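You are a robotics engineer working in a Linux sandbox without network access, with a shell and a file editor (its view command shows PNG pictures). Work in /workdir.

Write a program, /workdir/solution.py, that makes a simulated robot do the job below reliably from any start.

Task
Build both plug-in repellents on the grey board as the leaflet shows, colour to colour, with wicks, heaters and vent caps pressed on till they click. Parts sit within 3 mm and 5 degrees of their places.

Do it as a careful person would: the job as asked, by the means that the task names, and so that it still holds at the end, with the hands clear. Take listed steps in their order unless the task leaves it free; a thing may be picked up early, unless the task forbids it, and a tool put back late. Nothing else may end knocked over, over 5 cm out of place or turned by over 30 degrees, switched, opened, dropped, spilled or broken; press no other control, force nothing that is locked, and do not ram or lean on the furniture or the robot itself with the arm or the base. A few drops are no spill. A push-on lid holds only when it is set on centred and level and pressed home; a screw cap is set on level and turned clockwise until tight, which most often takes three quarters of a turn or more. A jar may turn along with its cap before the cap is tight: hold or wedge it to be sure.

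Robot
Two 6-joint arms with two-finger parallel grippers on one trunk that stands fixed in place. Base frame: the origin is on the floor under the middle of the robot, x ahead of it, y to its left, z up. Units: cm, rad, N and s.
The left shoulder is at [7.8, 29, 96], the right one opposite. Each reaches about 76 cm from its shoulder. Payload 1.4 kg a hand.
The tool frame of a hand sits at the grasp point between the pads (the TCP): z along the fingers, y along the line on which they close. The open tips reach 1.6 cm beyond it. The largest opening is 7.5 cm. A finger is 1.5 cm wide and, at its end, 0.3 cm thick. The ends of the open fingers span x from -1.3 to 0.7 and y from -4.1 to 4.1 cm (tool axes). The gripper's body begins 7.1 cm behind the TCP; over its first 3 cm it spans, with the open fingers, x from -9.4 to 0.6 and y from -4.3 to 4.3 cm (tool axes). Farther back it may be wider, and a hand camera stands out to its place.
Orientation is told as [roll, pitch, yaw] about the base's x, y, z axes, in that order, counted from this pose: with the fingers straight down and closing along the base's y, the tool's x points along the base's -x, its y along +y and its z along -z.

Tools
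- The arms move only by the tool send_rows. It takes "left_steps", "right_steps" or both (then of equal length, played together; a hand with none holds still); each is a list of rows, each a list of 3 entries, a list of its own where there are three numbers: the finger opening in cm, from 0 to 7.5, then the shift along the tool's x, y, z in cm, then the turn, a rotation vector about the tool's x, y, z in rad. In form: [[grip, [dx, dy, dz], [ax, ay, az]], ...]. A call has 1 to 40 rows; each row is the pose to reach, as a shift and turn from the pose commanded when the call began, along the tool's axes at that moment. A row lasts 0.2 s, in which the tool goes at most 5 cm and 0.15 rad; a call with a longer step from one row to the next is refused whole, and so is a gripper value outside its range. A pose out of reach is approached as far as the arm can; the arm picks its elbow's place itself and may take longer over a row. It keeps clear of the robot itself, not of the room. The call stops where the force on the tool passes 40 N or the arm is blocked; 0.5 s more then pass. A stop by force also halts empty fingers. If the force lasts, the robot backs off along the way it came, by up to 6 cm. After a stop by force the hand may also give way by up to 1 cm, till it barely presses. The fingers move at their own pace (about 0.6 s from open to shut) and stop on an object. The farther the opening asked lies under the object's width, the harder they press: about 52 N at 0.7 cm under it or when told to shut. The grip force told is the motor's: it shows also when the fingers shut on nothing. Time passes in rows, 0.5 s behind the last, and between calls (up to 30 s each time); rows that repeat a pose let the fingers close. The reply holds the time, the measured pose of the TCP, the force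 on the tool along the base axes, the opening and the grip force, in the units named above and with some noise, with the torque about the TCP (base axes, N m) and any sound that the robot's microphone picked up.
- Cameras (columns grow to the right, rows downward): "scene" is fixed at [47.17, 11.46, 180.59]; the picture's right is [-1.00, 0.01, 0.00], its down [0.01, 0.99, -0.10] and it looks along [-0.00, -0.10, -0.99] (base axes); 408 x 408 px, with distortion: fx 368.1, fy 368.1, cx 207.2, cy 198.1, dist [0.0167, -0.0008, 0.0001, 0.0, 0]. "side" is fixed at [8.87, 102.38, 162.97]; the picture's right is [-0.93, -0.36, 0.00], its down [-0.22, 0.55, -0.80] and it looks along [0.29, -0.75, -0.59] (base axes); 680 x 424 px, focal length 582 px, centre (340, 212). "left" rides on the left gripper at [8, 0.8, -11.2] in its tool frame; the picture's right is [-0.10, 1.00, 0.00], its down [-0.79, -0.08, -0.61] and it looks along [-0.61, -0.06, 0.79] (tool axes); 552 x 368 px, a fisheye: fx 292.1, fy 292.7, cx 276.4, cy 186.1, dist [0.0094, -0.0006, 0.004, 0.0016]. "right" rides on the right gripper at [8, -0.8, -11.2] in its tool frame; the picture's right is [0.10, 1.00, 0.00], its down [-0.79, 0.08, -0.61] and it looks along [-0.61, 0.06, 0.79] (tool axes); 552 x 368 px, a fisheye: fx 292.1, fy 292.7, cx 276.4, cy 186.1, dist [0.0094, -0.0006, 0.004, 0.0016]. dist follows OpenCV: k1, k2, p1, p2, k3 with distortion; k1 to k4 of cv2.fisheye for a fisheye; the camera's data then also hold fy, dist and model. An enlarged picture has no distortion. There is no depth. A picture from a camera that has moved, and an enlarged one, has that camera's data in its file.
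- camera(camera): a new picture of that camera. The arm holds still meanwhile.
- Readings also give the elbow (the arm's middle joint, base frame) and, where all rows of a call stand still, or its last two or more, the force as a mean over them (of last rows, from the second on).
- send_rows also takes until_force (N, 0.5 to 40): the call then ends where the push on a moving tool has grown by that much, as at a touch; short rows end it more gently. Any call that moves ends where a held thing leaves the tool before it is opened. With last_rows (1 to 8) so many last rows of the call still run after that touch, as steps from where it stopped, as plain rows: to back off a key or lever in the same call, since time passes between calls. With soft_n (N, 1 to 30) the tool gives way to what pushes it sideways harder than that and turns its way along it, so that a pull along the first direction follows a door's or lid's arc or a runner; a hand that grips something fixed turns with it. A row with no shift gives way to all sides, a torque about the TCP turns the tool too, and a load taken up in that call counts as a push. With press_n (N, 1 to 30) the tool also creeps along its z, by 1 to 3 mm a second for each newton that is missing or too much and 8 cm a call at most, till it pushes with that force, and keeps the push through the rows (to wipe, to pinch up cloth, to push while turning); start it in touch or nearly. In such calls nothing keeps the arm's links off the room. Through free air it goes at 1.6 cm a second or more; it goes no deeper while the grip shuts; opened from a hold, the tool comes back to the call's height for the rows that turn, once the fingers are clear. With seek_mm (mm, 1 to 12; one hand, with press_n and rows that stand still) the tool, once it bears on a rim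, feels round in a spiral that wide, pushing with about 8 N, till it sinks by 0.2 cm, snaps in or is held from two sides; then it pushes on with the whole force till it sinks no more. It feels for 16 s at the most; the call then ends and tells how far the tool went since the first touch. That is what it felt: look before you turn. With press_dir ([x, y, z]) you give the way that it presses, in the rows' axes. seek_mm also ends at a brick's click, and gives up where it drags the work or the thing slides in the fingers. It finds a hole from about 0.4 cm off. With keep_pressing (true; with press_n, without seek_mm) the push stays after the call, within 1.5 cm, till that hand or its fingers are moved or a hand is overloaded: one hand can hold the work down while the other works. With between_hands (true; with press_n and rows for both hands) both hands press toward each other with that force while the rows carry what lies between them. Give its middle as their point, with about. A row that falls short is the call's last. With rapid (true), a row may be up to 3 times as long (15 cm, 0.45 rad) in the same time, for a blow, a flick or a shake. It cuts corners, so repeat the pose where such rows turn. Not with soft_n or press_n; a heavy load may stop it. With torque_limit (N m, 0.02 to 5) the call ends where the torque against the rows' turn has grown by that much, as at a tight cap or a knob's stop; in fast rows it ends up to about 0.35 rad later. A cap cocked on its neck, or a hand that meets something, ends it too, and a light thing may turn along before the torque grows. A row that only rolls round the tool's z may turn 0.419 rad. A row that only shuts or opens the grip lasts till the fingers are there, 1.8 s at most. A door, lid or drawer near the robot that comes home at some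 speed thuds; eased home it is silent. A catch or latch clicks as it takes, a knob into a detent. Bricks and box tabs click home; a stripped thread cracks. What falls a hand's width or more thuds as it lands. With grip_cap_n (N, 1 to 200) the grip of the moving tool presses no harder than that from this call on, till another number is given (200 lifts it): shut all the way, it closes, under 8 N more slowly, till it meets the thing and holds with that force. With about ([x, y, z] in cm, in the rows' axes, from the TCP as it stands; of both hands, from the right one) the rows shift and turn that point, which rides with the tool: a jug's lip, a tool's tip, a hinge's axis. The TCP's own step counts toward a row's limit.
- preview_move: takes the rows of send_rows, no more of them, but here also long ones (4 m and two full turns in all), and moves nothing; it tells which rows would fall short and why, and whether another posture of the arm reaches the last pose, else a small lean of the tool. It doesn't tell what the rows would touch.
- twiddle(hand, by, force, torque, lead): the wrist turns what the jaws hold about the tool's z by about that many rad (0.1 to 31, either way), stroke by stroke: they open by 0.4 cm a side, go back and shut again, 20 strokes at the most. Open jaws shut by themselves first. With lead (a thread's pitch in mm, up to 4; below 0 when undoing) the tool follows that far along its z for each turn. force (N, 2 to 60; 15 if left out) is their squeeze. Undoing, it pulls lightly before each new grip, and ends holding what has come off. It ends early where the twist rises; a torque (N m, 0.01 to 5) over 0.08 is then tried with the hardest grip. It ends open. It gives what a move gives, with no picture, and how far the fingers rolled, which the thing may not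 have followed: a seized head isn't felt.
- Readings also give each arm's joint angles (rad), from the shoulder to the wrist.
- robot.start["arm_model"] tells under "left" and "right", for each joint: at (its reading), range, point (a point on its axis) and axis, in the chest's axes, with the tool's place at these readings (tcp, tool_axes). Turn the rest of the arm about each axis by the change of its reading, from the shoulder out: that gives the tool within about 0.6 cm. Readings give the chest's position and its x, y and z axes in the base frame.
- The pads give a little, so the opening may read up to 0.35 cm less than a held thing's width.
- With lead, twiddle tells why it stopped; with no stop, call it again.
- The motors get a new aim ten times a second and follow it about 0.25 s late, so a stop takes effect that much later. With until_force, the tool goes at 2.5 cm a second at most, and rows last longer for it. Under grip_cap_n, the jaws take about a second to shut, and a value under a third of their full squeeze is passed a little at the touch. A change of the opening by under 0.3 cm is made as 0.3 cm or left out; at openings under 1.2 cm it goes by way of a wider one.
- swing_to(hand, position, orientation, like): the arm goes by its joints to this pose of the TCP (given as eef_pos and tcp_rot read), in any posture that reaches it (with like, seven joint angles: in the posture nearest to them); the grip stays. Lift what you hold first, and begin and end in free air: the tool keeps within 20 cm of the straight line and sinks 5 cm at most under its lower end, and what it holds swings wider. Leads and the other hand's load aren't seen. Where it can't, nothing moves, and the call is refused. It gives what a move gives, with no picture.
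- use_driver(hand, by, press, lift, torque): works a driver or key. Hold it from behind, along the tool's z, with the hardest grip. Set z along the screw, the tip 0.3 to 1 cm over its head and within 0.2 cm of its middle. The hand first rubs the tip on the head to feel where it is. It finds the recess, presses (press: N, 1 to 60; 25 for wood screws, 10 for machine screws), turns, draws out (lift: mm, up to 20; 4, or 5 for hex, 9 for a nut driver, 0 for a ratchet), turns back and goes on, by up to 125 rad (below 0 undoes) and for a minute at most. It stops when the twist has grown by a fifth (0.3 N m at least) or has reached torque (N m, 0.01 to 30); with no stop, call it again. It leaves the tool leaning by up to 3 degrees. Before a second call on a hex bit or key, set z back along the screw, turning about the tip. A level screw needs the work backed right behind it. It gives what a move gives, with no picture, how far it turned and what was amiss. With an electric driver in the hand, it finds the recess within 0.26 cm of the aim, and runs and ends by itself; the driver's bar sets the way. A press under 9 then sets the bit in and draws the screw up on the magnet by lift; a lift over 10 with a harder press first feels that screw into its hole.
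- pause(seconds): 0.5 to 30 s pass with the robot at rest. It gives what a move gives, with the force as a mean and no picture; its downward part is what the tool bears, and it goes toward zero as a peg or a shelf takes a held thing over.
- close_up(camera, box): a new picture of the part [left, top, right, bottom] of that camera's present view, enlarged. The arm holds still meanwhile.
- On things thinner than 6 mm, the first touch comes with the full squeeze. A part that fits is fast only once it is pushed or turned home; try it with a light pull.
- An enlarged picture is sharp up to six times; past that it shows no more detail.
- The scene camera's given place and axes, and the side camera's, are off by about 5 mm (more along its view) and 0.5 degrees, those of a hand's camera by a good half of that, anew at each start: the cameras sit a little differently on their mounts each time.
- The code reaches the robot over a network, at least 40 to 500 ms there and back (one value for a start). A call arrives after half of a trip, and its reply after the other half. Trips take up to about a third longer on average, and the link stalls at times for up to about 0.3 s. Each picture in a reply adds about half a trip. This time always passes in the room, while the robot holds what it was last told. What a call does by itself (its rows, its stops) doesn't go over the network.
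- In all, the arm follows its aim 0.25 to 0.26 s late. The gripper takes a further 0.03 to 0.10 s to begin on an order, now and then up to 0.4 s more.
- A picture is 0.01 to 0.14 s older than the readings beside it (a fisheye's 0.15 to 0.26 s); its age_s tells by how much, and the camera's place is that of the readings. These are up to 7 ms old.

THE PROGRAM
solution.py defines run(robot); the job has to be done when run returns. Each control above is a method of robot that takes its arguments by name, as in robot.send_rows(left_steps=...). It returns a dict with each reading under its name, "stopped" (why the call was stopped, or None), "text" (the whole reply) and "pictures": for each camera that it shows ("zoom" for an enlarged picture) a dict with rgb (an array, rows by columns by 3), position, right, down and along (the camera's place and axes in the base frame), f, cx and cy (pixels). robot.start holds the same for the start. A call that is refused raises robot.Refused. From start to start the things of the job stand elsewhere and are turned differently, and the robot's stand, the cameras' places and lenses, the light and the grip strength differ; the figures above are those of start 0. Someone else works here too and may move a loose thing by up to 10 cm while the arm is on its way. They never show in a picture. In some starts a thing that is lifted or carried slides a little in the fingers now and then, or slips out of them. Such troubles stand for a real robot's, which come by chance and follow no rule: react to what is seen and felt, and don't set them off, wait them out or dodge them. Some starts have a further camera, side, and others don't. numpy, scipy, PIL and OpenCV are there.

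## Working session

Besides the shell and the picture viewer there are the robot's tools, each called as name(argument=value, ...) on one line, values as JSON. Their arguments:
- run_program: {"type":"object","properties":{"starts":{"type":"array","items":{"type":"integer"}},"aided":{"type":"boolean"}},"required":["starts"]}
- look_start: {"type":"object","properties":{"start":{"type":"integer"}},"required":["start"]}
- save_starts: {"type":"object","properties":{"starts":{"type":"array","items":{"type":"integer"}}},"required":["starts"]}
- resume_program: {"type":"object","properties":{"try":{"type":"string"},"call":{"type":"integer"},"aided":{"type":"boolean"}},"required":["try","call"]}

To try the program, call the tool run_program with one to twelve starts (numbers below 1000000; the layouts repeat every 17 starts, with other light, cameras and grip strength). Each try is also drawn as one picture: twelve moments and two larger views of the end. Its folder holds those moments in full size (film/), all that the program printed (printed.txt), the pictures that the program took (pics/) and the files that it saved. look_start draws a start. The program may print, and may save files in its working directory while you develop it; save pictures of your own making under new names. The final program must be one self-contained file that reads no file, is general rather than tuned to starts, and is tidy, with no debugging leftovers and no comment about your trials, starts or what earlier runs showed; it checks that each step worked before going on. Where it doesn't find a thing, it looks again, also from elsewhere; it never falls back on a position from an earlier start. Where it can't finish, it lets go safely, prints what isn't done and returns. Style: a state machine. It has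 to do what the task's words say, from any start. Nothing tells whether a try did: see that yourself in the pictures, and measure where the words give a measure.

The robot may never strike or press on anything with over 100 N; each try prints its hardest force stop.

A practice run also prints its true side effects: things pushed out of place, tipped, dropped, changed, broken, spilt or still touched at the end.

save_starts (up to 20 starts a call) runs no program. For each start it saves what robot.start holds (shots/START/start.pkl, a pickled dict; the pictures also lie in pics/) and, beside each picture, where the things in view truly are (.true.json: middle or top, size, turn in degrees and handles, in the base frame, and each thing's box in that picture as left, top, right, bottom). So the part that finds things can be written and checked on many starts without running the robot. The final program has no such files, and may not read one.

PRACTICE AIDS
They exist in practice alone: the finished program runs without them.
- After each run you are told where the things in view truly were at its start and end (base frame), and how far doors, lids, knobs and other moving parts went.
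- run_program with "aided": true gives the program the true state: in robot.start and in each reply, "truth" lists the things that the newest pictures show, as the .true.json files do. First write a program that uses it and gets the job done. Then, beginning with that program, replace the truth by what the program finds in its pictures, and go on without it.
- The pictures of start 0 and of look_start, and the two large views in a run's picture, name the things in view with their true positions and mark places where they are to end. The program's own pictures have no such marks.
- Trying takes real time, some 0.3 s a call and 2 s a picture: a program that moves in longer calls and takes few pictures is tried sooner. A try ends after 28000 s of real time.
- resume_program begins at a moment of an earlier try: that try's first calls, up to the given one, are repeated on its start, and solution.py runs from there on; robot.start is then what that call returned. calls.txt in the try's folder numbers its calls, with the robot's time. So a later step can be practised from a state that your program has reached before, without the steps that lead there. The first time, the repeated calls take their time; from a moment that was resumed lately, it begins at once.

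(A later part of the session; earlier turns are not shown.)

```bash
cd /workdir; awk 'length>120 {print FILENAME": "FNR": "$0}' src/*.py; cat src/i_job.py
```

```text
src/d_parts.py: 59:     Solids are rows (bore, low corner, high corner), with None for the bore of a box; rests are rotation vectors, the usual one first."""
src/g_arm.py: 184:         note("gripped", self.opening, self.reply[self.hand + "_grip_force"], (inv(part.pose @ grip.tool) @ self.tool)[:3, 3])  # DEV
src/i_job.py: 138:         note("sight", kind.name, is_loose, round(share, 2), offset, np.degrees(turn_of(seen @ inv(thing.pose))), seen[2, :3])  # DEV
src/i_job.py: 151:         note("  arm", arm.hand, (arm.tool - arm.read)[:3, 3], np.degrees(turn_of(arm.tool @ inv(arm.read))), "q", arm.joints(arm.tool)[0], np.degrees(arm.offsets[3:]))  # DEV
src/i_job.py: 179:             note("held", (apply(seen, self.part.kind.middle) - self.part.middle) @ arm.tool[:3, :3], np.degrees(turn_of(seen @ inv(self.part.pose)) @ arm.tool[:3, :3]))  # DEV
src/i_job.py: 203:         note("seated", (inv(seat) @ part.pose)[:3, 3], np.degrees(turn_of(inv(aligned(part.kind, part.pose, seat)) @ part.pose)), round(stray, 2))  # DEV
src/i_job.py: 257:         note("choose", self.place, self.part.middle, [row[0] and round(float(row[0].cost), 1) for row in options], self.move and (self.move.arm.hand, self.move.grip.width, self.move.seated))  # DEV


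# ---------------------------------------------------------------- the job

STEPS = {"bottle": {colour: BOTTLE for colour in SIDES}, "wick": {colour: WICK for colour in SIDES},
         "heater": HEATER, "cap": CAP}
PRESS_FORCES, MOST_PRESSES, MOST_EFFORT = (19, 29, 36, 38), 5, 22


def fit(view, kind, frame, others, reach, stiffness):
    """Finds a thing within reach (cm) of its expected pose in a close view. Gives the share that fits, and the pose."""
    ray, grain, best = apply(frame, kind.middle) - view.camera[:3, 3], 0.15 + 0.03 * kind.radius, (0.0, frame)
    steps = grain * np.array([2, 1.4, 1, 0.6, 0.3, 0.15])
    yaws = (0.1, -0.1, 0.22, -0.22) if reach > 2 else ()
    for farther, yaw in [(0, 0), (0.07, 0), (-0.07, 0)] + [(0, yaw) for yaw in yaws]:
        start = turned_about(shifted(frame, farther * ray), kind.middle, yaw)
        start = slide(view, kind.shape, start, others, reach, grain)[1]
        best = best_of([best, refine(view, kind.shape, start, others, frame, stiffness, steps)])
        if best[0] > 0.7:
            break
    for farther in (0.02, -0.02, 0.035, -0.035):
        if 0.35 < best[0] < 0.82:
            start = slide(view, kind.shape, shifted(best[1], farther * ray), others, 0.3, 0.06)[1]
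            best = best_of([best, refine(view, kind.shape, start, others, frame, stiffness, steps[3:])])
    keep(view, [(kind.shape, best[1])], others, kind.name)  # DEV
    return best


def all_ways(kind, frame):
    """Poses about the same middle, turned every way in even steps."""
    count, spins = (100, [0]) if kind.turned else (50, np.radians(range(0, 360, 30)))
    return [pose(apply(frame, kind.middle)) @ spin(Z * 2.4 * index) @ spin(Y * math.acos(1 - (2 * index + 1) / count))
            @ spin(Z * angle) @ pose(-kind.middle) for index in range(count) for angle in spins]


def fit_loose(paints, kind, frame, others, reach, stiffness):
    """Like fit, for a part that may lie tipped, the other way round or, failing that, any way at all.

    A pose counts for less if it is no rest or reaches into the table. A heater's plug shows best by its colour."""
    view, found = paints.view, []

    def follow(start, *reaches):
        for span in reaches:
            share, start = fit(view, kind, start, others, span, stiffness)
            sunk = TABLE_Z - apply(start, kind.cloud)[:, 2].min()
            share -= 0.06 * (not is_at_rest(kind, start)) + 0.1 * max(sunk - 1.2, 0)
            found.append((share + (0 if kind.turned else 0.5 * (paints.coverage(kind, start, others) - 0.6)), start))

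    across = unit(np.cross(Z, frame[:3, 2])) if abs(frame[2, 2]) < 0.9 else X
    tilts = [0 * Z] + [angle * axis for axis in (across, np.cross(Z, across)) for angle in (0.22, -0.22)]
    for tilt in tilts[:3 if kind.turned and abs(frame[2, 2]) < 0.7 else 5]:
        for start in both_ways(kind, frame, True):
            follow(tipped(kind, start, tilt), reach, 0.8)
        if best_of(found)[0] > 0.78:
            return best_of(found)
    for _, start in ranked(slide(view, kind.shape, start, others, reach, 0.4) for start in all_ways(kind, frame))[:10]:
        follow(start, 0.8, 0.8, 0.8)
    for _, drum in [] if kind.turned else ranked(found)[:12:4]:
        spun = [drum @ spin(Z * angle) for angle in np.radians(range(0, 360, 8))]
        follow(max(spun, key=lambda start: paints.coverage(kind, start, others)), 0.8, 0.8)
    return best_of(found)


def aligned(kind, frame, goal):
    """The goal pose; for a turned part, spun about its axis to lie nearest to frame."""
    if not kind.turned:
        return goal
    relative = inv(goal) @ frame
    return goal @ spin(Z * math.atan2(relative[1, 0] - relative[0, 1], relative[0, 0] + relative[1, 1]))


def misfit(part, seat):
    """How far the part strays sideways from over its seat at the most, and how high over it it is."""
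    off = inv(aligned(part.kind, part.pose, seat)) @ part.pose
    return np.linalg.norm((apply(off, part.kind.cloud) - part.kind.cloud)[:, :2], axis=1).max(), off[2, 3]


class Job:
    """The state machine. Each state is a method that gives the next state."""

    def __init__(self, robot):
        self.room, self.arms = Room(robot), [Arm(robot, hand) for hand in HANDS]
        self.failures = Trouble, robot.Refused, np.linalg.LinAlgError, ValueError, LookupError, cv2.error
        self.arm = self.part = self.place = self.move = None
        self.built, self.unheard, self.presses, self.effort, self.is_upset = {}, [], 0, 0, False

    def run(self, state):
        while state:
            note("state", state.__name__)  # DEV
            try:
                state = state()
            except self.failures as trouble:
                print("Trouble:", trouble)
                note("TROUBLE", trouble)  # DEV
                self.effort += 2
                state = self.recover if self.effort < MOST_EFFORT + 8 else self.give_up

    @property
    def way(self):
        return SEATS[self.place[0]]

    def seat(self, name, colour):
        """Where a part belongs. A wick goes by its bottle, which has some play in its ring."""
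        seat = self.room.board.pose @ pose((SIDES[colour], RING_Y, SEATS[name].height))
        if name == "wick":
            seat[:2, 3] = apply(self.built["bottle", colour].pose, Z * 5)[:2]
        return seat

    def take_arm(self, arm):
        for other in self.arms:
            if other is not arm:
                other.park(self.room.things)
        self.arm = arm

    # ------------------------------------------------------------ seeing with the hand's camera

    def bodies_near(self, *left_out):
        tool = self.arm.tool[:3, 3]
        return [self.arm.fingers] + [thing.body for thing in self.room.without(*left_out)
                                     if np.linalg.norm(thing.middle - tool) < 32]

    def sight(self, thing, reach):
        """Corrects the arm's place by a thing that it sees. Gives the picture, which also takes in the current part.

        The heaters and caps that are home have no play, so they count as part of the board."""
        arm, kind = self.arm, copy.copy(thing.kind)
        fixed = [part for part in self.built.values() if thing.kind is BOARD and part.kind not in (BOTTLE, WICK)]
        for part in fixed:
            kind.shape = kind.shape.joined(part.kind.shape, (inv(thing.pose) @ part.pose)[:3, 3])
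        if arm.mount_share < 0.8 and arm.opening > 2.5 and not arm.part:
            arm.calibrate()
        view = arm.look(np.vstack([thing.points, around(thing.middle, kind.radius * 0.6 + reach), self.part.points]))
        others, stiffness = self.bodies_near(thing, *fixed), springs(1.5, 0.06)
        is_loose = thing.doubted and kind.name in SEATS
        find = functools.partial(fit_loose, Paints(view, arm.table)) if is_loose else functools.partial(fit, view)
        share, seen = find(kind, thing.pose, others, reach, stiffness)
        offset = apply(seen, kind.middle) - thing.middle
        note("sight", kind.name, is_loose, round(share, 2), offset, np.degrees(turn_of(seen @ inv(thing.pose))), seen[2, :3])  # DEV
        if share < (0.5 if is_loose else 0.45) or (np.linalg.norm(offset) > 3.6 and not thing.doubted):
            thing.handled = thing.doubted = True
            if is_loose:
                self.room.refute(thing)
            raise Trouble(f"the {kind.name} is not where it was")
        if is_loose:
            arms_share = min(1.5 / np.linalg.norm(offset), 1) * (seen[:3, 2] @ thing.pose[:3, 2] > 0)
            frame = shifted(tipped(kind, seen, lean_of(kind, seen) * is_at_rest(kind, seen)), -arms_share * offset)
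            thing.pose, thing.doubted = lowered(self.room.without(thing), kind, frame), False
        elif thing is not self.room.board:
            thing.pose = turned_about(thing.pose, kind.middle, turn_of(seen @ inv(thing.pose))[2])
        arm.believe(thing.pose @ inv(seen) @ arm.tool)
        note("  arm", arm.hand, (arm.tool - arm.read)[:3, 3], np.degrees(turn_of(arm.tool @ inv(arm.read))), "q", arm.joints(arm.tool)[0], np.degrees(arm.offsets[3:]))  # DEV
        self.room.all(ROBOT)[0].pose = pose((arm.tool - arm.read)[:3, 3] * [1, 1, 0])
        view.camera = arm.tool @ arm.mount
        return view

    def measure(self, view, starts, stiffness, least=0.45):
        """The pose of the current part as this picture shows it, or else a closer one; None if neither does."""
        part, best = self.part, (least, None)
        for closer in (False, True)[view is None:]:
            view = self.arm.look(around(part.middle, part.kind.radius + 1.0)) if closer else view
            for start in starts:
                share, seen = 0.0, start
                for _ in range(4):
                    before, (share, seen) = seen, fit(view, part.kind, seen, self.bodies_near(part), 1.2, stiffness)
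                    if angle_between(before, seen) < 0.04:
                        break
                best = best_of([best, (share, seen)])
                note("measure", closer, round(share, 2))  # DEV
                if best[0] > (0.6 if closer else 0.68):
                    return best[1]
        return best[1]

    def sight_held(self, view=None):
        """Finds how the part sits in the fingers, in which it may have slid or swung."""
        arm = self.arm
        starts = [arm.tool @ spin(Y * pitch) @ inv(arm.grip.tool) for pitch in (0, 0.22, -0.22, 0.45, -0.45)]
        seen = self.measure(view, starts, springs((0.4, 0.1, 0.4), (0.02, 0.12, 0.03), arm.tool[:3, :3]))
        if seen is not None:
            note("held", (apply(seen, self.part.kind.middle) - self.part.middle) @ arm.tool[:3, :3], np.degrees(turn_of(seen @ inv(self.part.pose)) @ arm.tool[:3, :3]))  # DEV
            arm.grip = arm.grip._replace(tool=inv(seen) @ arm.tool)
            arm.take_along()

    def sight_with_bottle(self, bottle):
        """Finds the held wick and the bottle that takes it in one close picture."""
        view = self.arm.look(np.vstack([around(self.part.middle, WICK.radius + 0.8), bottle.points]))
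        self.sight_held(view)
        share, seen = fit(view, BOTTLE, bottle.pose, self.bodies_near(bottle), 0.5, springs((0.1, 0.1, 0.01), 0.002))
        note("support", round(share, 2), (seen - bottle.pose)[:3, 3])  # DEV
        if share > 0.45:
            self.room.mount(bottle, seen)

    def sight_seated(self, reach):
        """Gives the height over its seat of the part that was put there, unless it has gone astray."""
        part, seat = self.part, self.seat(*self.place)
        view = self.sight(self.room.board, reach)
        cocked = [tipped(part.kind, shifted(part.pose, 1.2 * side + 0.5 * Z), 0.3 * np.cross(Z, side))
                  for side in (X, Y, -X, -Y)]
        least = 0.5 if part.kind is WICK else 0.6
        seen = self.measure(view, [part.pose, *cocked], springs((0.2, 0.2, 0.6), 0.06), least)
        if seen is not None:
            self.room.mount(part, seen)
        stray, height = misfit(part, seat)
        note("seated", (inv(seat) @ part.pose)[:3, 3], np.degrees(turn_of(inv(aligned(part.kind, part.pose, seat)) @ part.pose)), round(stray, 2))  # DEV
        if not self.arm.clicked and (seen is None or stray > 0.9 or not -0.6 < height < self.way.engaged + 0.2):
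            self.unseat(seen is not None)
        return height

    def unseat(self, is_seen=True):
        del self.room.mounted[self.part]
        if not is_seen:
            self.room.forget(self.part)
        raise Trouble(f"the {self.place[0]} does not sit on its place")

    # ------------------------------------------------------------ states: finding and choosing

    def survey(self):
        """Parks the arms and finds the things with the fixed cameras."""
        self.take_arm(None)
        self.is_upset = False
        self.room.survey()
        return self.look_around if self.room.missing() else self.choose

    def look_around(self):
        """Searches with the hands' cameras for what the fixed ones don't show."""
        for arm, bearing in itertools.product(self.arms, (0.3, -0.3, -0.9)):
            if self.room.missing():
                self.take_arm(arm)
                arm.swing(OUTWARD[arm.hand] * bearing)
                self.room.search(arm, Paints(arm.overview()))
        return self.choose

    def glance(self):
        """Checks between steps that nothing has been moved."""
        return self.survey if self.room.is_disturbed() else self.choose

    def choose(self):
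        """Takes the next step of the leaflet, with the part and seat that suit each other best."""
        room, self.effort = self.room, self.effort + 1
        steps = [(name, colour) for name in STEPS for colour in SIDES if (name, colour) not in self.built]
        if not steps or self.effort > MOST_EFFORT or not room.all(BOARD):
            return self.finish
        if self.part in room.mounted and self.place in steps:
            return self.press
        options = [(plan_move(room.things, self.arms, part, self.seat(*place), room.rests(part)), part, place)
                   for place in steps if place[0] == steps[0][0]
                   for part in room.all(STEPS[place[0]][place[1]]) if part not in room.mounted]
        if not options:
            raise Trouble(f"no {steps[0][0]} is in sight")

        def total(option):
            move, part, place = option
            rest = [other.cost if other else 100 for other, thing, seat in options
                    if thing is not part and seat != place]
            return min(rest, default=0) + (1.01 * move.cost - 0.5 * (move.arm is self.arm) if move else 101)

        self.move, self.part, self.place = min(options, key=total)
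        note("choose", self.place, self.part.middle, [row[0] and round(float(row[0].cost), 1) for row in options], self.move and (self.move.arm.hand, self.move.grip.width, self.move.seated))  # DEV
< truncated lines 265-285 >
...rect and self.effort < MOST_EFFORT)
        self.move = (move or self.move._replace(goal=self.move.start, seated=False))._replace(start=self.move.start)
        return self.carry

    # ------------------------------------------------------------ states: moving a part

    def hover(self, thing, tool, height, gap):
        """Brings the hand over a tool pose, which turns with the thing as that is seen.

        Gives the pose, or None if the thing turns out to lie in another way."""
        arm, on_thing, up = self.arm, inv(thing.pose) @ tool, thing.pose[2, :3]
        arm.gap = gap
        arm.travel(self.room.things, backed(tool, height))
        for reach in (3.5, 1.0, 1.0):
            self.sight(thing, reach)
            if np.linalg.norm(thing.pose[2, :3] - up) > 0.1 or angle_between(thing.pose @ on_thing, tool) > 0.8:
                return None
            tool = thing.pose @ on_thing
            above = backed(tool, arm.tool[2, 3] - tool[2, 3])
            if distance_between(above, arm.tool) < 1.0 and angle_between(above, arm.tool) < 0.06:
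                break
            arm.line(backed(tool, height - 1))
        return tool

    def reach_down(self, thing, tool):
        arm = self.arm
        arm.line(backed(tool, 3.5), backed(tool, 1.0))
        for _ in range(3):
            arm.line(tool, pace=0.5, until_force=15)
            if distance_between(tool, arm.tool) < 0.2:
                break
        note("down", arm.reply["stopped"], arm.tool[:3, 3] - tool[:3, 3], arm.force)  # DEV
        if distance_between(tool, arm.tool) > 0.6:
            thing.handled = thing.doubted = True
            raise Trouble(f"the fingers don't get down to the {thing.kind.name}")

    def make_room(self):
        """Slides a part that is hard to grip, or the block that is in the way, over the table."""
        drag = plan_drag(self.room.things, self.arms, self.part, self.room.overhang)
        if self.move and (drag is None or drag.cost > self.move.awkwardness):
            return self.fetch
        if drag is None:
            if self.part.doubted:
                self.room.refute(self.part)
            raise Trouble(f"the {self.part.kind.name} is out of reach")
        note("drag", drag.how, drag.arm.hand, round(drag.cost, 1), drag.moved[0].middle, drag.shift)  # DEV
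        self.take_arm(drag.arm)
        tool = self.hover(drag.moved[0], drag.tool, 5.0, max(drag.gap, 2.8))
        if tool is None:
            return self.choose
        drag.arm.gap = drag.gap
        {"hook": self.hook, "push": self.push, "shove": self.shove}[drag.how](drag, tool)
        for thing in drag.moved:
            thing.pose, thing.handled = shifted(thing.pose, drag.shift), True
        return self.survey

    def hook(self, drag, tool):
        """The finger weaves at first, to drop into the hole."""
        arm, way = self.arm, unit(drag.shift)
        tool = shifted(tool, -0.4 * way)
        arm.line(shifted(tool, Z * 2.5), shifted(tool, Z * 1.5), pace=0.6)
        arm.settle(shifted(tool, Z * 0.5), 0.15)
        arm.touch(4, [arm.tool] * 6)
        note("on top", arm.tool[:3, 3] - tool[:3, 3], arm.force)  # DEV
        weave = [0.08 * row * way + 0.6 * math.sin(row * np.pi / 5) * np.cross(Z, way) for row in range(1, 16)]
        draw = np.linspace(weave[-1], drag.shift + 1.5 * way, 20)
        arm.touch(4, [shifted(arm.tool, step) for step in (*weave, *draw)])
        note("dragged", arm.tool[:3, 3] - tool[:3, 3], arm.force, arm.reply["stopped"])  # DEV
        arm.line(shifted(arm.tool, Z * 4.0))

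    def push(self, drag, tool):
        """The part may turn or topple as it is pushed."""
        arm, way = self.arm, unit(drag.shift)
        self.reach_down(self.part, tool)
        arm.line(shifted(tool, drag.shift + way), pace=0.4, until_force=15)
        note("pushed", arm.tool[:3, 3] - tool[:3, 3], arm.force, arm.reply["stopped"])  # DEV
        arm.line(shifted(arm.tool, -way), shifted(arm.tool, Z * HOVER - way), pace=0.8)
        self.part.doubted = True

    def shove(self, drag, tool):
        """The block is gripped, and slides on the table."""
        arm = self.arm
        self.reach_down(drag.moved[0], tool)
        arm.set_gap(0.0, grip_cap_n=GRIP_FORCE)
        for _ in range(2):
            arm.line(shifted(tool, drag.shift), pace=0.4, until_force=20)
            note("shoved", arm.tool[:3, 3] - tool[:3, 3], arm.force, arm.opening, arm.reply["stopped"])  # DEV
        arm.let_go(7.5)
        arm.line(backed(arm.tool, HOVER))

    def fetch(self):
        """Looks at the part from just above, grips it and lifts it."""
        part, move, arm = self.part, self.move, self.move.arm
        self.take_arm(arm)
        part.pose = move.start
        planned = part.pose @ move.grip.tool
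        tool = self.hover(part, planned, HOVER, move.grip.gap)
        if tool is None or not is_usable(self.room.things, arm, tool, move.grip.gap, planned):
            return self.choose
        self.reach_down(part, tool)
        if move.grip.width < 1.0:
            arm.line(backed(tool, -0.4), pace=0.3)
        arm.grasp(part, move.grip)
        arm.line(shifted(arm.tool, Z * HOVER), pace=1.2)
        return self.carry

    def carry(self):
        """Takes the part to over its seat, or over the rest where it waits for a new grip."""
        arm, move = self.arm, self.move
        arm.travel(self.room.things, shifted(move.goal, Z * (self.way.clear if move.seated else HOVER)) @ arm.grip.tool)
        return self.insert if move.seated else self.set_down

    def set_down(self):
        """Lowers the part till it bears on its rest, and lets go."""
        arm, part, goal = self.arm, self.part, self.move.goal
        for block in self.room.all(BLOCK):
            if rests_on(Thing(part.kind, goal), block):
                on_block = inv(block.pose) @ goal
                self.sight(block, 3.0)
                goal = block.pose @ on_block
        self.sight_held()
        tool, planned = aligned(part.kind, part.pose, goal) @ arm.grip.tool, goal @ self.move.grip.tool
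        if not is_usable(self.room.without(part), arm, tool, arm.grip.gap, planned):
            tool = shifted(arm.tool, Z * (floor_of(part.kind, goal) - floor_of(part.kind, part.pose)))
        arm.line(shifted(tool, Z * 3.0), shifted(tool, Z * 1.5))
        for force in (3, 6):
            arm.touch(force, [shifted(tool, Z * (arm.tool - tool)[2, 3])] * 10)
            note("set down", arm.tool[:3, 3] - tool[:3, 3], arm.force)  # DEV
            if (arm.tool - tool)[2, 3] < 0.3:
                break
        arm.believe(shifted(arm.tool, Z * np.clip((tool - arm.tool)[2, 3], -1.5, 1.5)))
        arm.let_go(arm.grip.gap)
        part.pose = shifted(goal, (part.pose - goal)[:3, 3] * [1, 1, 0])
        part.doubted = self.is_upset or part.kind is WICK
        arm.line(backed(arm.tool, HOVER))
        return self.survey if self.is_upset else self.choose

    def line_up(self):
        """Brings the held part to just over its seat. Gives the tool pose that has it home, if that can be had."""
        arm, part, way = self.arm, self.part, self.way
        for attempt in range(6):
            view = self.sight(self.room.board, 0.8 if attempt else 3.0)
            if part.kind is WICK:
                self.sight_with_bottle(self.built["bottle", self.place[1]])
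            else:
                self.sight_held(view)
            seat = self.seat(*self.place)
            stray, height = misfit(part, seat)
            home = aligned(part.kind, part.pose, seat) @ arm.grip.tool
            note("align", (inv(seat) @ part.pose)[:3, 3], round(stray, 2))  # DEV
            if height < way.mouth + 0.7 and stray < 0.22 + 0.04 * attempt:
                return home
            tool, planned = shifted(np.array([home, self.move.goal @ self.move.grip.tool]), Z * way.lowest)
            if not is_usable(self.room.without(part), arm, tool, arm.grip.gap, planned):
                return None
            arm.line(shifted(home, Z * max(height, way.mouth + 0.8)), shifted(home, Z * way.mouth), pace=0.8)
        raise Trouble(f"the {part.kind.name} does not line up with its place")

    def insert(self):
        """Lowers the part into its seat, feeling for the way in if it catches, and lets go once it is engaged."""
        arm, part, way = self.arm, self.part, self.way
        arm.clicked = False
        for attempt, force in enumerate((8, 12, 16)):
            home = self.line_up()
            if home is None:
                arm.line(shifted(arm.tool, Z * 3.0))
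                return self.replan
            heights = (arm.tool - home)[2, 3] - 0.25, way.lowest or -0.2
            arm.line(*[shifted(home, Z * height) for height in heights], pace=0.45, until_force=force)
            note("lowered", bool(arm.reply["stopped"]), arm.tool[:3, 3] - home[:3, 3], arm.force)  # DEV
            if (attempt or part.kind not in (BOTTLE, WICK)) and (arm.tool - home)[2, 3] > way.engaged:
                arm.send([arm.tool] * 4, press_n=8, press_dir=(-arm.read[2, :3]).tolist(), seek_mm=4)
                note("sought", arm.tool[:3, 3] - home[:3, 3], arm.force, arm.reply["stopped"])  # DEV
            off = (arm.tool - home)[:3, 3]
            if arm.clicked or (off[2] < way.engaged and np.linalg.norm(off[:2]) < 0.5 + way.engaged / 2):
                arm.let_go(arm.grip.gap)
                self.room.mount(part, aligned(part.kind, part.pose, self.seat(*self.place)))
                arm.line(backed(arm.tool, 4.0))
                return self.verify if arm.clicked or part.kind in (BOTTLE, WICK) else self.press
            arm.line(shifted(home, Z * way.mouth))
        raise Trouble(f"the {part.kind.name} does not go in")

    # ------------------------------------------------------------ states: pressing home and checking

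    def straddle(self, tool):
        """Sets the fingers about the wick's rod, and rights a wick that leans with its collar on the bottle's rim."""
        arm, part = self.arm, self.part
        bore, collar, top = apply(part.pose, np.outer((1.9, 5.3, 6.5), Z)) * [1, 1, 0]
        upright, lean, leans = shifted(tool, bore - collar), top - bore, misfit(part, self.seat(*self.place))[1] > 0.33
        arm.line(*[shifted(upright, lean + Z * height) for height in (2.0, 0.7)], pace=0.8)
        arm.set_gap(self.way.press_gap)
        if leans:
            stops = [shifted(upright, Z * 0.7 + shift) for shift in (-0.4 * unit(lean), 0.3 * unit(lean), 0)]
            arm.line(*stops, pace=0.2)
        return upright

    def press(self):
        """Presses the part home with the finger ends, till it clicks."""
        part, way = self.part, self.way
        arm, tool = plan_press(self.room.things, self.arms, part, self.arm)
        if arm is None:
            raise Trouble(f"the {part.kind.name} can't be pressed home")
        self.take_arm(arm)
        arm.gap, arm.clicked = 2.8, False
        arm.travel(self.room.things, shifted(tool, Z * 3.8))
        if part.kind is BOTTLE:
            return self.verify
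        for reach in (3.0, 0.8):
            self.sight_seated(reach)
            tool = tip_pose(apply(part.pose, way.press_point), tool[:3, :3])
            if np.linalg.norm((tool - arm.tool)[:2, 3]) < 1.0:
                break
            arm.line(shifted(tool, Z * 2.8))
        self.presses += 1
        home = tip_pose(apply(self.seat(*self.place), way.press_point), tool[:3, :3])
        if part.kind is WICK:
            tool = self.straddle(tool)
        else:
            arm.gap = way.press_gap
            arm.line(shifted(tool, Z * 2.0), shifted(tool, Z * 0.6), pace=0.8)
        arm.touch(6, [shifted(tool, Z * (arm.tool - tool)[2, 3])] * 7)
        note("touch", arm.tool[:3, 3] - home[:3, 3], arm.force)  # DEV
        is_perched = part.kind is WICK and (arm.tool - home)[2, 3] > 0.42 and self.presses < 3
        arm.push(lowest_tip(tool[:3, :3]), () if is_perched else PRESS_FORCES)
        note("eased", arm.tool[:3, 3] - home[:3, 3], arm.force)  # DEV
        arm.gap = 2.8
        arm.line(shifted(arm.tool, Z * 1.0), shifted(arm.tool, Z * 4.0))
        return self.verify

    def verify(self):
        """Counts the step as done if the part is seen on its seat and, unless it is a bottle, has clicked."""
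        part, seat = self.part, self.seat(*self.place)
        height = self.sight_seated(1.5)
        if part.kind is BOTTLE:
            if height > 0.35:
                self.unseat()
        elif not self.arm.clicked:
            if self.presses < MOST_PRESSES:
                return self.press
            if height > 0.3:
                self.unseat()
            self.unheard.append(self.place)
        if part.kind is BOTTLE:
            seat[:2, 3] = part.middle[:2]
        self.room.mount(part, seat)
        self.built[self.place], self.effort, self.is_upset = part, 0, False
        return self.glance

    # ------------------------------------------------------------ states: trouble and the end

    def recover(self):
        """Gets the hand clear. What it still holds is put aside; then the table is looked at anew.

        A part that has fallen from just over its seat is looked for there first."""
        arm, self.is_upset = self.arm, True
        if not arm or arm.parked:
            return self.survey
        arm.mishaps.append(arm.tool)
        part, seat = arm.part, arm.part and self.seat(*self.place)
        if part and arm.still_holds():
            arm.line(shifted(arm.tool, Z * 3.5))
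            return self.replan(direct=False)
        if part and misfit(part, seat)[0] < 1.0:
            self.room.mount(part, aligned(part.kind, part.pose, shifted(seat, Z * self.way.engaged / 2)))
            arm.gap, arm.clicked = 2.8, False
        elif part:
            self.room.forget(part)
        arm.line(backed(arm.tool, 3.5))
        return self.verify if part in self.room.mounted else self.survey

    def give_up(self):
        """Lowers whatever is still held till it rests, and lets go of it."""
        for arm in self.arms:
            with contextlib.suppress(*self.failures):
                if arm.part:
                    arm.touch(3, [arm.tool] * 25)
                    arm.let_go(arm.grip.gap)
                    arm.line(backed(arm.tool, HOVER))
        return self.finish

    def finish(self):
        """Takes the hands clear and tells how far the job has got."""
        for arm in self.arms:
            with contextlib.suppress(*self.failures):
                arm.park(self.room.things)
        undone = [f"{colour} {name}" for name in STEPS for colour in SIDES if (name, colour) not in self.built]
        print("Not done: " + ", ".join(undone) if undone else "Both repellents are built.")
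        for name, colour in self.unheard:
            print(f"The {colour} {name} sits on its place, but was not heard to click.")


def run(robot):
    job = Job(robot)
    job.run(job.survey)
```

```bash
cd /workdir; cat src/h_room.py src/e_find.py
```

```text
# ---------------------------------------------------------------- what stands where

LEAST_SCORE = {"board": 0.45, "leaflet": 0.45, "block": 0.5, "heater": 0.45, "cap": 0.5, "bottle": 0.42, "wick": 0.6}
REST_COSTS = {"bottle": (0, 0.7, 4), "wick": (0,), "heater": (1, 6, 4, 4, 4), "cap": (0, 0.7, 2)}
STOCK = [(BOARD, 1), (LEAFLET, 1), (BLOCK, 2), *[(kind, 1) for kind in (*HEATER.values(), *CAP.values())],
         (BOTTLE, 2), (WICK, 2)]


def both_ways(kind, frame, standing=False):
    """The pose, and for a turned part that lies on its side, or else stands, also the pose end for end."""
    other = frame @ pose(kind.middle) @ spin(X * np.pi) @ pose(-kind.middle)
    return [frame, other] if kind.turned and (standing or abs(frame[2, 2]) < 0.7) else [frame]


def tipped(kind, frame, tilt):
    return nudged(frame, np.r_[0, 0, 0, tilt], apply(frame, kind.middle))


def lowered(things, kind, frame):
    """The pose let down, from a little above, till it bears on the table or on a thing that it more than grazes."""
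    points, graze = apply(frame, kind.cloud), 0.4
    drops = np.linspace(2.0, TABLE_Z - points[:, 2].min(), 60)
    inside = np.zeros((len(drops), len(points)), bool)
    for thing in things:
        if thing.distance(points).min() < kind.radius:
            sunk = points + np.outer(drops - graze, Z)[:, None]
            inside |= thing.distance(sunk.reshape(-1, 3)).reshape(inside.shape) < -graze
    return shifted(frame, Z * drops[np.r_[(inside & ~inside[0]).any(1)[1:], True].argmax()])


def settled(things, kind, frame):
    """The lowest of the poses that a thing can tip to on what is under it."""
    tilts = grid(*[np.linspace(-0.4, 0.4, 9)] * 2).reshape(-1, 2)
    frames = [lowered(things, kind, tipped(kind, frame, (*tilt, 0))) for tilt in tilts]
    return frames[np.argmin([apply(frame, kind.middle)[2] for frame in frames] + 0.3 * np.abs(tilts).sum(1))]


def lean_of(kind, frame):
    """The tilt that takes a thing into the nearest of its rests."""
    ups = [rest[2, :3] for rest in kind.rests]
    ups = [np.r_[unit(frame[2, :2]) * np.hypot(*up[:2]), up[2]] for up in ups] if kind.turned else ups
    return np.cross(frame[:3, :3] @ max(ups, key=lambda up: up @ frame[2, :3]), Z)


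def is_at_rest(kind, frame):
    return np.linalg.norm(lean_of(kind, frame)) < 0.11


class Room:
    """The model of the table and what is on it."""

    def __init__(self, robot):
        self.things, self.spots, self.mounted = [Thing(ROBOT, np.eye(4))], np.zeros((0, 2)), {}
        self.lost, self.refuted = set(), []
        self.cameras = [FixedCamera(robot, name) for name in ("scene", "side") if name in robot.start["pictures"]]

    def all(self, kind):
        return [thing for thing in self.things if thing.kind is kind]

    def without(self, *left_out):
        return [thing for thing in self.things if thing not in left_out]

    @property
    def board(self):
        return self.all(BOARD)[0]

    def mount(self, part, frame):
        """Notes that a part sits on the board, and so goes wherever that goes."""
        part.pose, self.mounted[part] = frame, inv(self.board.pose) @ frame

    def loose(self):
        return [thing for thing in self.without(*self.mounted) if thing.kind not in (ROBOT, LEAFLET, WALL)]

    def missing(self):
        return [kind for kind, count in STOCK if len(self.all(kind)) < count]

    def forget(self, thing):
        """Drops a thing from the model. A part that is lost may turn up anywhere, and lie any way."""
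        self.things.remove(thing)
        self.mounted.pop(thing, None)
        if thing.kind.name in SEATS:
            self.lost.add(thing.kind)

    def refute(self, thing):
        """Forgets a thing that a hand's camera didn't find, and trusts what looks like it at that place the less."""
        self.forget(thing)
        self.refuted.append(thing)

    def confirm(self, camera, paints, kind, frame, known, any_way=False):
        """Looks closely at a likely pose. Gives how sure it is and the true pose, or None if no such thing is there."""
        middle, grain = apply(frame, kind.middle), max(kind.radius / 14, 0.3)
        if kind is not LEAFLET:
            paints = Paints(camera.look(around(middle, kind.radius + 3.5)), paints.table)
        starts, foot, found = both_ways(kind, frame), (*middle[:2], floor_of(kind, frame)), []
        stiffness, reaches = springs((grain, grain, 0.01), (0.001, 0.001, 0.1)), grain * np.array([1.5, 1, 0.6, 0.4])
        starts += [paints.match_rest(kind, rest, foot, 3.0, known)[1] for rest in kind.rests if any_way]
        for start in starts:
            score, frame = paints.polish(kind, start, 2.5, known)
            frame = settled(known, kind, frame) if any_way and score > LEAST_SCORE[kind.name] else frame
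            share, frame = refine(paints.view, kind.shape, frame, [thing.body for thing in known], frame,
                                  stiffness, reaches)
            note("confirm", kind.name, round(score, 2), round(share, 2), apply(frame, kind.middle), frame[2, :3])  # DEV
            if score > LEAST_SCORE[kind.name] and (share > 0.25 or any_way and score > 0.75):
                found.append((score + 0.5 * share, frame))
        return best_of(found) if found else (0.0, None)

    def candidates(self, camera, paints, kind):
        """Lists of (score, pose) for a kind of thing, from its likeliest places and rests to the less likely ones."""
        if kind.name == "heater":
            yield ranked(paints.polish(kind, block.pose @ spin(Z * angle) @ HEATER_ON_BLOCK, 2, self.things)
                         for block in self.all(BLOCK) for angle in (0, np.pi))
        yield paints.search(kind, kind.rests[:1], self.things)
        if kind.rests[1:]:
            yield paints.search(kind, kind.rests[1:], self.things)
        if kind in self.lost:
            for below, height in ((BOARD, PLATE_TOP), (BOARD, RING_TOP), (BLOCK, BLOCK_TOP), (BOARD, STRIP_TOP)):
                for thing in self.all(below):
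                    close = Paints(camera.look(around(thing.middle, below.radius + 3)), paints.table)
                    yield close.search(kind, kind.rests, self.things, TABLE_Z + height)

    def is_vacant(self, kind, frame):
        new = Thing(kind, frame)
        return not any(overlap(new, thing) or thing.distance(new.middle[None])[0] < 1.0 for thing in self.all(kind))

    def finds(self, camera, paints, kind, count):
        """Poses of things of a kind, as they are found. For a lost part the unsure ones come last, the best first."""
        is_lost, unsure = kind in self.lost, []
        for found in self.candidates(camera, paints, kind):
            for score, frame in found[:count + 2]:
                if score > 0.8 * LEAST_SCORE[kind.name] and self.is_vacant(kind, frame):
                    worth, frame = self.confirm(camera, paints, kind, frame, self.things, is_lost)
                    if frame is not None:
                        worth -= 0.15 * sum(thing.distance(apply(frame, kind.middle)[None])[0] < 1.5
                                            for thing in self.refuted if thing.kind is kind)
                        if is_lost and worth < 1.05:
                            unsure.append((worth, frame))
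                        else:
                            yield frame
        for worth, frame in ranked(unsure):
            if worth > LEAST_SCORE[kind.name] + 0.28 and self.is_vacant(kind, frame):
                yield frame

    def search(self, camera, paints):
        for kind, count in STOCK:
            for frame in itertools.islice(self.finds(camera, paints, kind, count), count - len(self.all(kind))):
                self.things.append(Thing(kind, frame, kind in self.lost))
            if kind is BOARD and self.all(BOARD):
                for part, frame in self.mounted.items():
                    part.pose = self.board.pose @ frame
        for leaflet in self.all(LEAFLET) if not self.all(WALL) else ():
            heading = spin(Z * paints.table_heading(math.atan2(leaflet.pose[1, 1], leaflet.pose[0, 1])))
            foot = pose(leaflet.pose[:3, 3] * [1, 1, 0])
            self.things.append(Thing(WALL, foot @ heading @ pose(X * WALL_BEHIND_LEAFLET)))

    def check(self, camera, paints, thing):
        """Follows a known thing that may have shifted a little, and forgets it if it is gone."""
        others = self.without(thing, *[other for other in self.loose() if other.handled and rests_on(other, thing)])
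        score, frame = paints.polish(thing.kind, thing.pose, 2.5, others)
        shift = np.linalg.norm(apply(frame, thing.kind.cloud) - thing.points, axis=1).max()
        if score < 0.8 * LEAST_SCORE[thing.kind.name]:
            frame = None
        elif thing.handled or shift > 0.7 + 0.05 * thing.kind.radius:
            frame = self.confirm(camera, paints, thing.kind, frame, others)[1]
        else:
            frame = thing.pose
        note("check", thing.kind.name, round(score, 2), "gone" if frame is None else (frame - thing.pose)[:3, 3])  # DEV
        if frame is None:
            self.forget(thing)
        else:
            thing.pose, thing.handled = frame, False

    def survey(self):
        """Brings the model up to date from the fixed cameras."""
        for camera in self.cameras:
            paints = Paints(camera.overview())
            if camera is self.cameras[0]:
                for thing in self.loose():
                    self.check(camera, paints, thing)
                spots = grid(*[np.arange(low, high, 2.5) for low, high in WORK_AREA.T]).reshape(-1, 2)
                self.spots = spots[paints.bare(spots, 5.5)]
            self.search(camera, paints)
            if not self.missing():
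                break

    def is_disturbed(self):
        """Whether bare table shows where a loose thing should be."""
        places = np.array([thing.middle[:2] for thing in self.loose()])
        return Paints(self.cameras[0].overview()).bare(places, 1.5).any()

    def overhang(self, point):
        """How far a point lies beyond the roomy places of the table."""
        return (ConvexHull(self.spots).equations @ [*point[:2], 1]).max() if len(self.spots) > 10 else 0.0

    def free_spots(self, part):
        """Some places, well apart, to set the part down on: roomy, in easy reach and not far from it."""
        points = on_table(self.spots)
        room = np.min([thing.distance(points + Z * z) for thing in self.without(part) for z in (0.5, 6.0)], axis=0)
        reach = np.min([np.linalg.norm(self.spots - base[:2], axis=1) for base in BASE.values()], axis=0)
        worth = np.minimum(room, 13) - 0.25 * np.abs(reach - 42) - 0.08 * np.linalg.norm(points - part.middle, axis=1)
        worth -= np.maximum(np.linalg.norm(points - self.board.middle, axis=1) - 36, 0)
        spots = []
        for index in np.argsort(-worth):
            spot = self.spots[index]
            if room[index] > part.kind.radius + 1.5 and all(np.linalg.norm(spot - other) > 6 for other in spots):
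                spots.append(spot)
        return spots[:10]

    def rests(self, part):
        """Poses, with their costs, in which the part can wait for a new grip. A heater stands best on a block."""
        kind, yaws = part.kind, [spin(Z * angle) for angle in np.radians(np.arange(0, 360, 20))]
        rests = [(pose((*spot, TABLE_Z)) @ yaw @ rest, cost) for spot in self.free_spots(part)
                 for rest, cost in zip(kind.rests, REST_COSTS[kind.name])
                 for yaw in (yaws[:1] if is_spinless(kind, rest) else yaws)]
        blocks = self.all(BLOCK) if kind.name == "heater" else []
        for block, yaw, x, y in itertools.product(blocks, yaws, (-1, 1), (-6.5, -2, 2, 6.5)):
            heater = Thing(kind, block.pose @ pose((x, y, BLOCK_TOP)) @ yaw @ pose(-HEATER_WEIGHT))
            if (block.distance(apply(heater.pose, HEATER_PINS)).min() > 0.7
                    and clearances(self.without(part, block), heater.points, 2.0).min() > 1):
                rests.append((heater.pose, 0.0))
        return rests


# ---------------------------------------------------------------- finding things by their colours

# Per paint, against the table's colour: log red/green, log blue/green, their spread, and the range of log brightness.
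HUES = {"table": (0.0, 0.0, 0.045, -0.9, 0.5), "white": (0.15, 0.055, 0.055, -0.3, 1.0),
        "plate": (0.08, 0.12, 0.045, -1.3, -0.15), "grey": (0.08, 0.12, 0.06, -1.5, -0.05),
        "black": (0.05, 0.03, 0.15, -4.0, -0.75), "orange": (0.62, -0.47, 0.075, -1.8, 0.3),
        "blue": (-0.27, 0.41, 0.08, -1.8, 0.1), "amber": (0.3, -0.4, 0.06, -1.2, 0.3),
        "wood": (0.33, -0.25, 0.05, -1.1, 0.3), "ink": (0.15, 0.05, 0.4, -4.0, -0.45)}
WORK_AREA = np.array([[17.0, -48.0], [88.0, 64.0]])


def grid(xs, ys):
    return np.stack(np.meshgrid(xs, ys), -1)


def on_table(points):
    return np.concatenate([points, np.full_like(points[..., :1], TABLE_Z, float)], -1)


def is_spinless(kind, frame):
    return kind.turned and abs(frame[2, 2]) > 0.9


def floor_of(kind, frame):
    """The level that a thing stands on; a heater's pins may hang lower."""
    return max(apply(frame, np.maximum(kind.cloud, [-np.inf, -np.inf, 0]))[:, 2].min(), TABLE_Z)


def turned_about(frame, point, angle):
    """The pose turned about the vertical through a point of its own."""
    return nudged(frame, np.r_[0, 0, 0, 0, 0, angle], apply(frame, point))


def table_tone(view, tone):
    """The commonest of the greenest tones in the work area."""
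    pixels = view.project(on_table(grid(*[np.arange(low, high) for low, high in WORK_AREA.T]))).reshape(-1, 2)
    pixels = pixels[view.inside(pixels)].astype(int)
    tone = cv2.blur(tone, (3, 3))
    some = tone[pixels[:, 1], pixels[:, 0]] if len(pixels) > 100 else tone[::3, ::3].reshape(-1, 3)
    some = some[some[:, 2] >= np.percentile(some[:, 2], 90) - 1.3]
    table = np.median(some[np.argsort(some[:, 0] + some[:, 1])[:len(some) // 4]], axis=0)
    for _ in range(3):
        distance = np.linalg.norm((some - table)[:, :2], axis=1)
        table = np.median(some[distance < distance.min() + 0.04], axis=0)
    return table


class Paints:
    """How well (0..1) each pixel of a view fits each paint. The green of the table sets the white balance."""

    def __init__(self, view, table=None):
        self.view, self.maps = view, {}
        logs = np.log(view.smooth(0.5) + 8.0)
        tone = np.stack([logs[..., 0] - logs[..., 1], logs[..., 2] - logs[..., 1], logs.mean(-1)], -1)
        self.table = table = table_tone(view, tone) if table is None else table
        tone, neutral = np.float32(tone - table), np.float32(HUES["white"][:2])
        for name, (red, blue, spread, dark, light) in HUES.items():
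            wanted, hue = np.float32([red, blue]) - neutral, tone[..., :2] - neutral
            if np.linalg.norm(wanted) > 0.25:
                wanted = np.clip(hue @ wanted / (wanted @ wanted), 0.75, 1.6)[..., None] * wanted
            beyond = np.maximum(np.maximum(dark - tone[..., 2], tone[..., 2] - light), 0)
            misfit = ((hue - wanted) ** 2).sum(-1) / (1.5 * spread) ** 2 + (beyond / 0.2) ** 2
            self.maps[name] = 1 / (1 + misfit ** 2)

    def bare(self, spots, radius):
        """Whether the table shows, and nothing else, within radius of each spot."""
        offsets = grid(*[np.linspace(-radius, radius, 9)] * 2).reshape(-1, 2)
        pixels = self.view.project(on_table(spots[:, None] + offsets[np.linalg.norm(offsets, axis=1) <= radius]))
        return ((sample(self.maps["table"], pixels) > 0.3) & self.view.inside(pixels)).mean(1) > 0.96

    def coverage(self, kind, frame, others):
        """The share of a thing's main paint in the picture that a pose explains, less what it claims wrongly."""
        view, name = self.view, kind.paints[0]
        pixels = grid(*[np.arange(4.0, size, 12) for size in view.size])
        fits, pixels = sample(self.maps[name], pixels).ravel(), pixels.reshape(-1, 2)
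        depth, paint, _ = view.cast([(kind.shape, frame)], pixels)
        mine = np.flatnonzero(paint == PAINT[name])
        mine = mine[depth[mine] < view.cast(others, pixels[mine])[0] + 2]
        return (1.5 * fits[mine] - 0.5).sum() / max(fits.sum(), len(mine), 1)

    def table_heading(self, guess):
        """The heading, near the guess, that is square to the table's longest straight edge."""
        spots = grid(np.arange(0, 100, 0.5), np.arange(-60, 70, 0.5))
        pixels = self.view.project(on_table(spots))
        table = cv2.medianBlur(np.uint8(sample(self.maps["table"], pixels) > 0.4), 5)
        edge = spots[(table > cv2.erode(table, None)) & self.view.inside(pixels, 5)]

        def straightness(angle):
            return (np.bincount(np.int32(edge @ [math.cos(angle), math.sin(angle)] + 200)) ** 3).sum()

        return max(guess + np.radians(np.arange(-8, 8, 0.5)), key=straightness)

    def patch(self, kind, frame, reach, known):
        """The paints on a grid of pixels about a pose.

        Known things count as table, and hide what they stand over. The leaflet may well reach out of the picture."""
        view, middle = self.view, apply(frame, kind.middle)
        scale = view.f / max(apply(inv(view.camera), middle)[2], 5.0)
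        cell = max(kind.radius / 16, 1 / scale)
        edge = int(reach / cell) + 1
        count = int(kind.radius / cell) + 4 + edge
        pixels = view.project(middle) + cell * scale * grid(*[np.arange(-count, count + 1)] * 2)
        near = [thing.body for thing in known if np.linalg.norm(view.project(thing.middle) - pixels[count, count])
                < 1.5 * scale * (count * cell + thing.kind.radius)]
        heights, paint = view.faces(near, pixels)
        hidden, beyond = heights > floor_of(kind, frame) + 0.4, ~view.inside(pixels, 0)
        spread = cell * scale / 4 * np.array([[1, 1], [1, -1], [-1, 1], [-1, -1]])
        maps = {PAINT[name]: np.float32(np.where(hidden, 0.1, sum(sample(image, pixels + d) for d in spread) / 4))
                for name, image in self.maps.items()}
        for name in (*SIDES, "amber"):
            maps[PAINT[name]][paint == PAINT[name]] = 0.1
        maps[PAINT["table"]][np.isfinite(heights)] = 0.8
        for image in maps.values():
            image[beyond] = 0.45 if kind is LEAFLET else 0.1
        return pixels, maps, edge

    def match(self, kind, frames, reach, known=()):
        """The best score (0..1) and pose for a thing within reach (cm) of any of these poses, which share a place."""
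        view, best, kernel = self.view, (0.0, frames[0]), np.ones((3, 3), np.uint8)
        pixels, maps, edge = self.patch(kind, frames[0], reach, known)
        inner = pixels[edge:-edge, edge:-edge]
        for frame in frames:
            depth, paint, _ = view.cast([(kind.shape, frame)], inner.reshape(-1, 2))
            paint, body = paint.reshape(inner.shape[:2]), np.uint8(np.isfinite(depth)).reshape(inner.shape[:2])
            ring = cv2.dilate(body, kernel, iterations=3) - cv2.dilate(body, kernel)
            masks = {index: np.float32(ring if index == PAINT["table"] else paint == index)
                     for index in set(paint.ravel()) & set(maps)}
            weights = {index: mask.sum() ** 0.5 for index, mask in masks.items() if mask.any()}
            if len(weights) < 2:
                continue
            logs = sum(weight * np.log(0.03 + cv2.matchTemplate(maps[index], masks[index], cv2.TM_CCORR) / weight ** 2)
                       for index, weight in weights.items())
            row, column = np.unravel_index(logs.argmax(), logs.shape)
            score = math.exp(logs[row, column] / sum(weights.values()))
            if score > best[0]:
                middle = apply(frame, kind.middle)
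                moved = view.project(middle) + pixels[row, column] - pixels[edge, edge]
                best = score, shifted(frame, view.on_level(moved, middle[2]) - middle)
            if best[0] < 0.12:
                break
        return best

    def polish(self, kind, frame, reach, known=()):
        """The best match near a pose, which may also turn about the vertical."""
        for step in (0.1, 0.1, 0.035):
            turns = [0] if is_spinless(kind, frame) else [0, -step, step]
            score, frame = self.match(kind, [turned_about(frame, kind.middle, a) for a in turns], reach, known)
        return score, frame

    def match_rest(self, kind, rest, foot, reach, known):
        """The best match for a thing that has this rest, turned any way, near a place."""
        angles = [0] if is_spinless(kind, rest) else range(-165, -14, 15) if kind is LEAFLET else range(0, 360, 15)
        return self.match(kind, [pose(foot) @ spin(Z * math.radians(angle)) @ rest for angle in angles], reach, known)

    def search(self, kind, rests, known, level=TABLE_Z):
        """Likely poses, as (score, pose), for a thing of this kind anywhere at a level. The best comes first."""
        view, cell, picked = self.view, max(5.0, 0.6 * kind.radius), []
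        span = 2 * int(kind.radius * view.f / (view.camera[2, 3] - level) / 1.5) + 1
        seeds = self.maps[kind.paints[0]] > 0.6
        for name in kind.paints + ("table",) * (level == TABLE_Z):
            seeds &= cv2.dilate(cv2.blur(self.maps[name], (2, 2)), np.ones((span, span), np.uint8)) > 0.55
        pixels = np.argwhere(seeds)[:, ::-1].astype(float)
        pixels = pixels[::len(pixels) // 6000 + 1]
        pixels = pixels[view.faces([thing.body for thing in known], pixels)[0] < level + 0.4]
        spots = view.on_level(pixels, level + apply(rests[0], kind.middle)[2])[:, :2]
        spots = spots[((spots > WORK_AREA[0]) & (spots < WORK_AREA[1])).all(1)]
        found = [self.match_rest(kind, rest, (*spot, level), 0.75 * cell, known)
                 for spot in cell * np.unique(np.round(spots / cell), axis=0) for rest in rests]
        for score, frame in ranked(found)[:10]:
            if all(np.linalg.norm(apply(frame, kind.middle) - apply(other, kind.middle)) > 0.6 * kind.radius
                   for _, other in picked):
                picked.append(self.polish(kind, frame, 0.15 * kind.radius + 0.5, known))
        return [(score, frame) for score, frame in ranked(picked)
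                if not any(overlap(Thing(kind, frame), thing) for thing in known)]
```

```bash
cd /workdir; sed -n 55,62p src/d_parts.py; ls runs | tail -9; ./nt.sh runs/038_start3010 170 | head -90
```

```text
class Kind:
    """A sort of thing: its looks, the room it takes, how it rests on the table and how it is held.

    Solids are rows (bore, low corner, high corner), with None for the bore of a box; rests are rotation vectors, the usual one first."""

    def __init__(self, name, paints, shape, solids, rests=(0 * Z,), grips=(), turned=False, middle=None):
        self.name, self.paints, self.shape, self.solids, self.turned = name, paints, shape, solids, turned
037_start3007
038_start3008
038_start3009
038_start3010
038_start3011
038_start3012
038_start3013
038_start3014
038_start3015grep: runs/runs/038_start3010/notes.txt: No such file or directory
```

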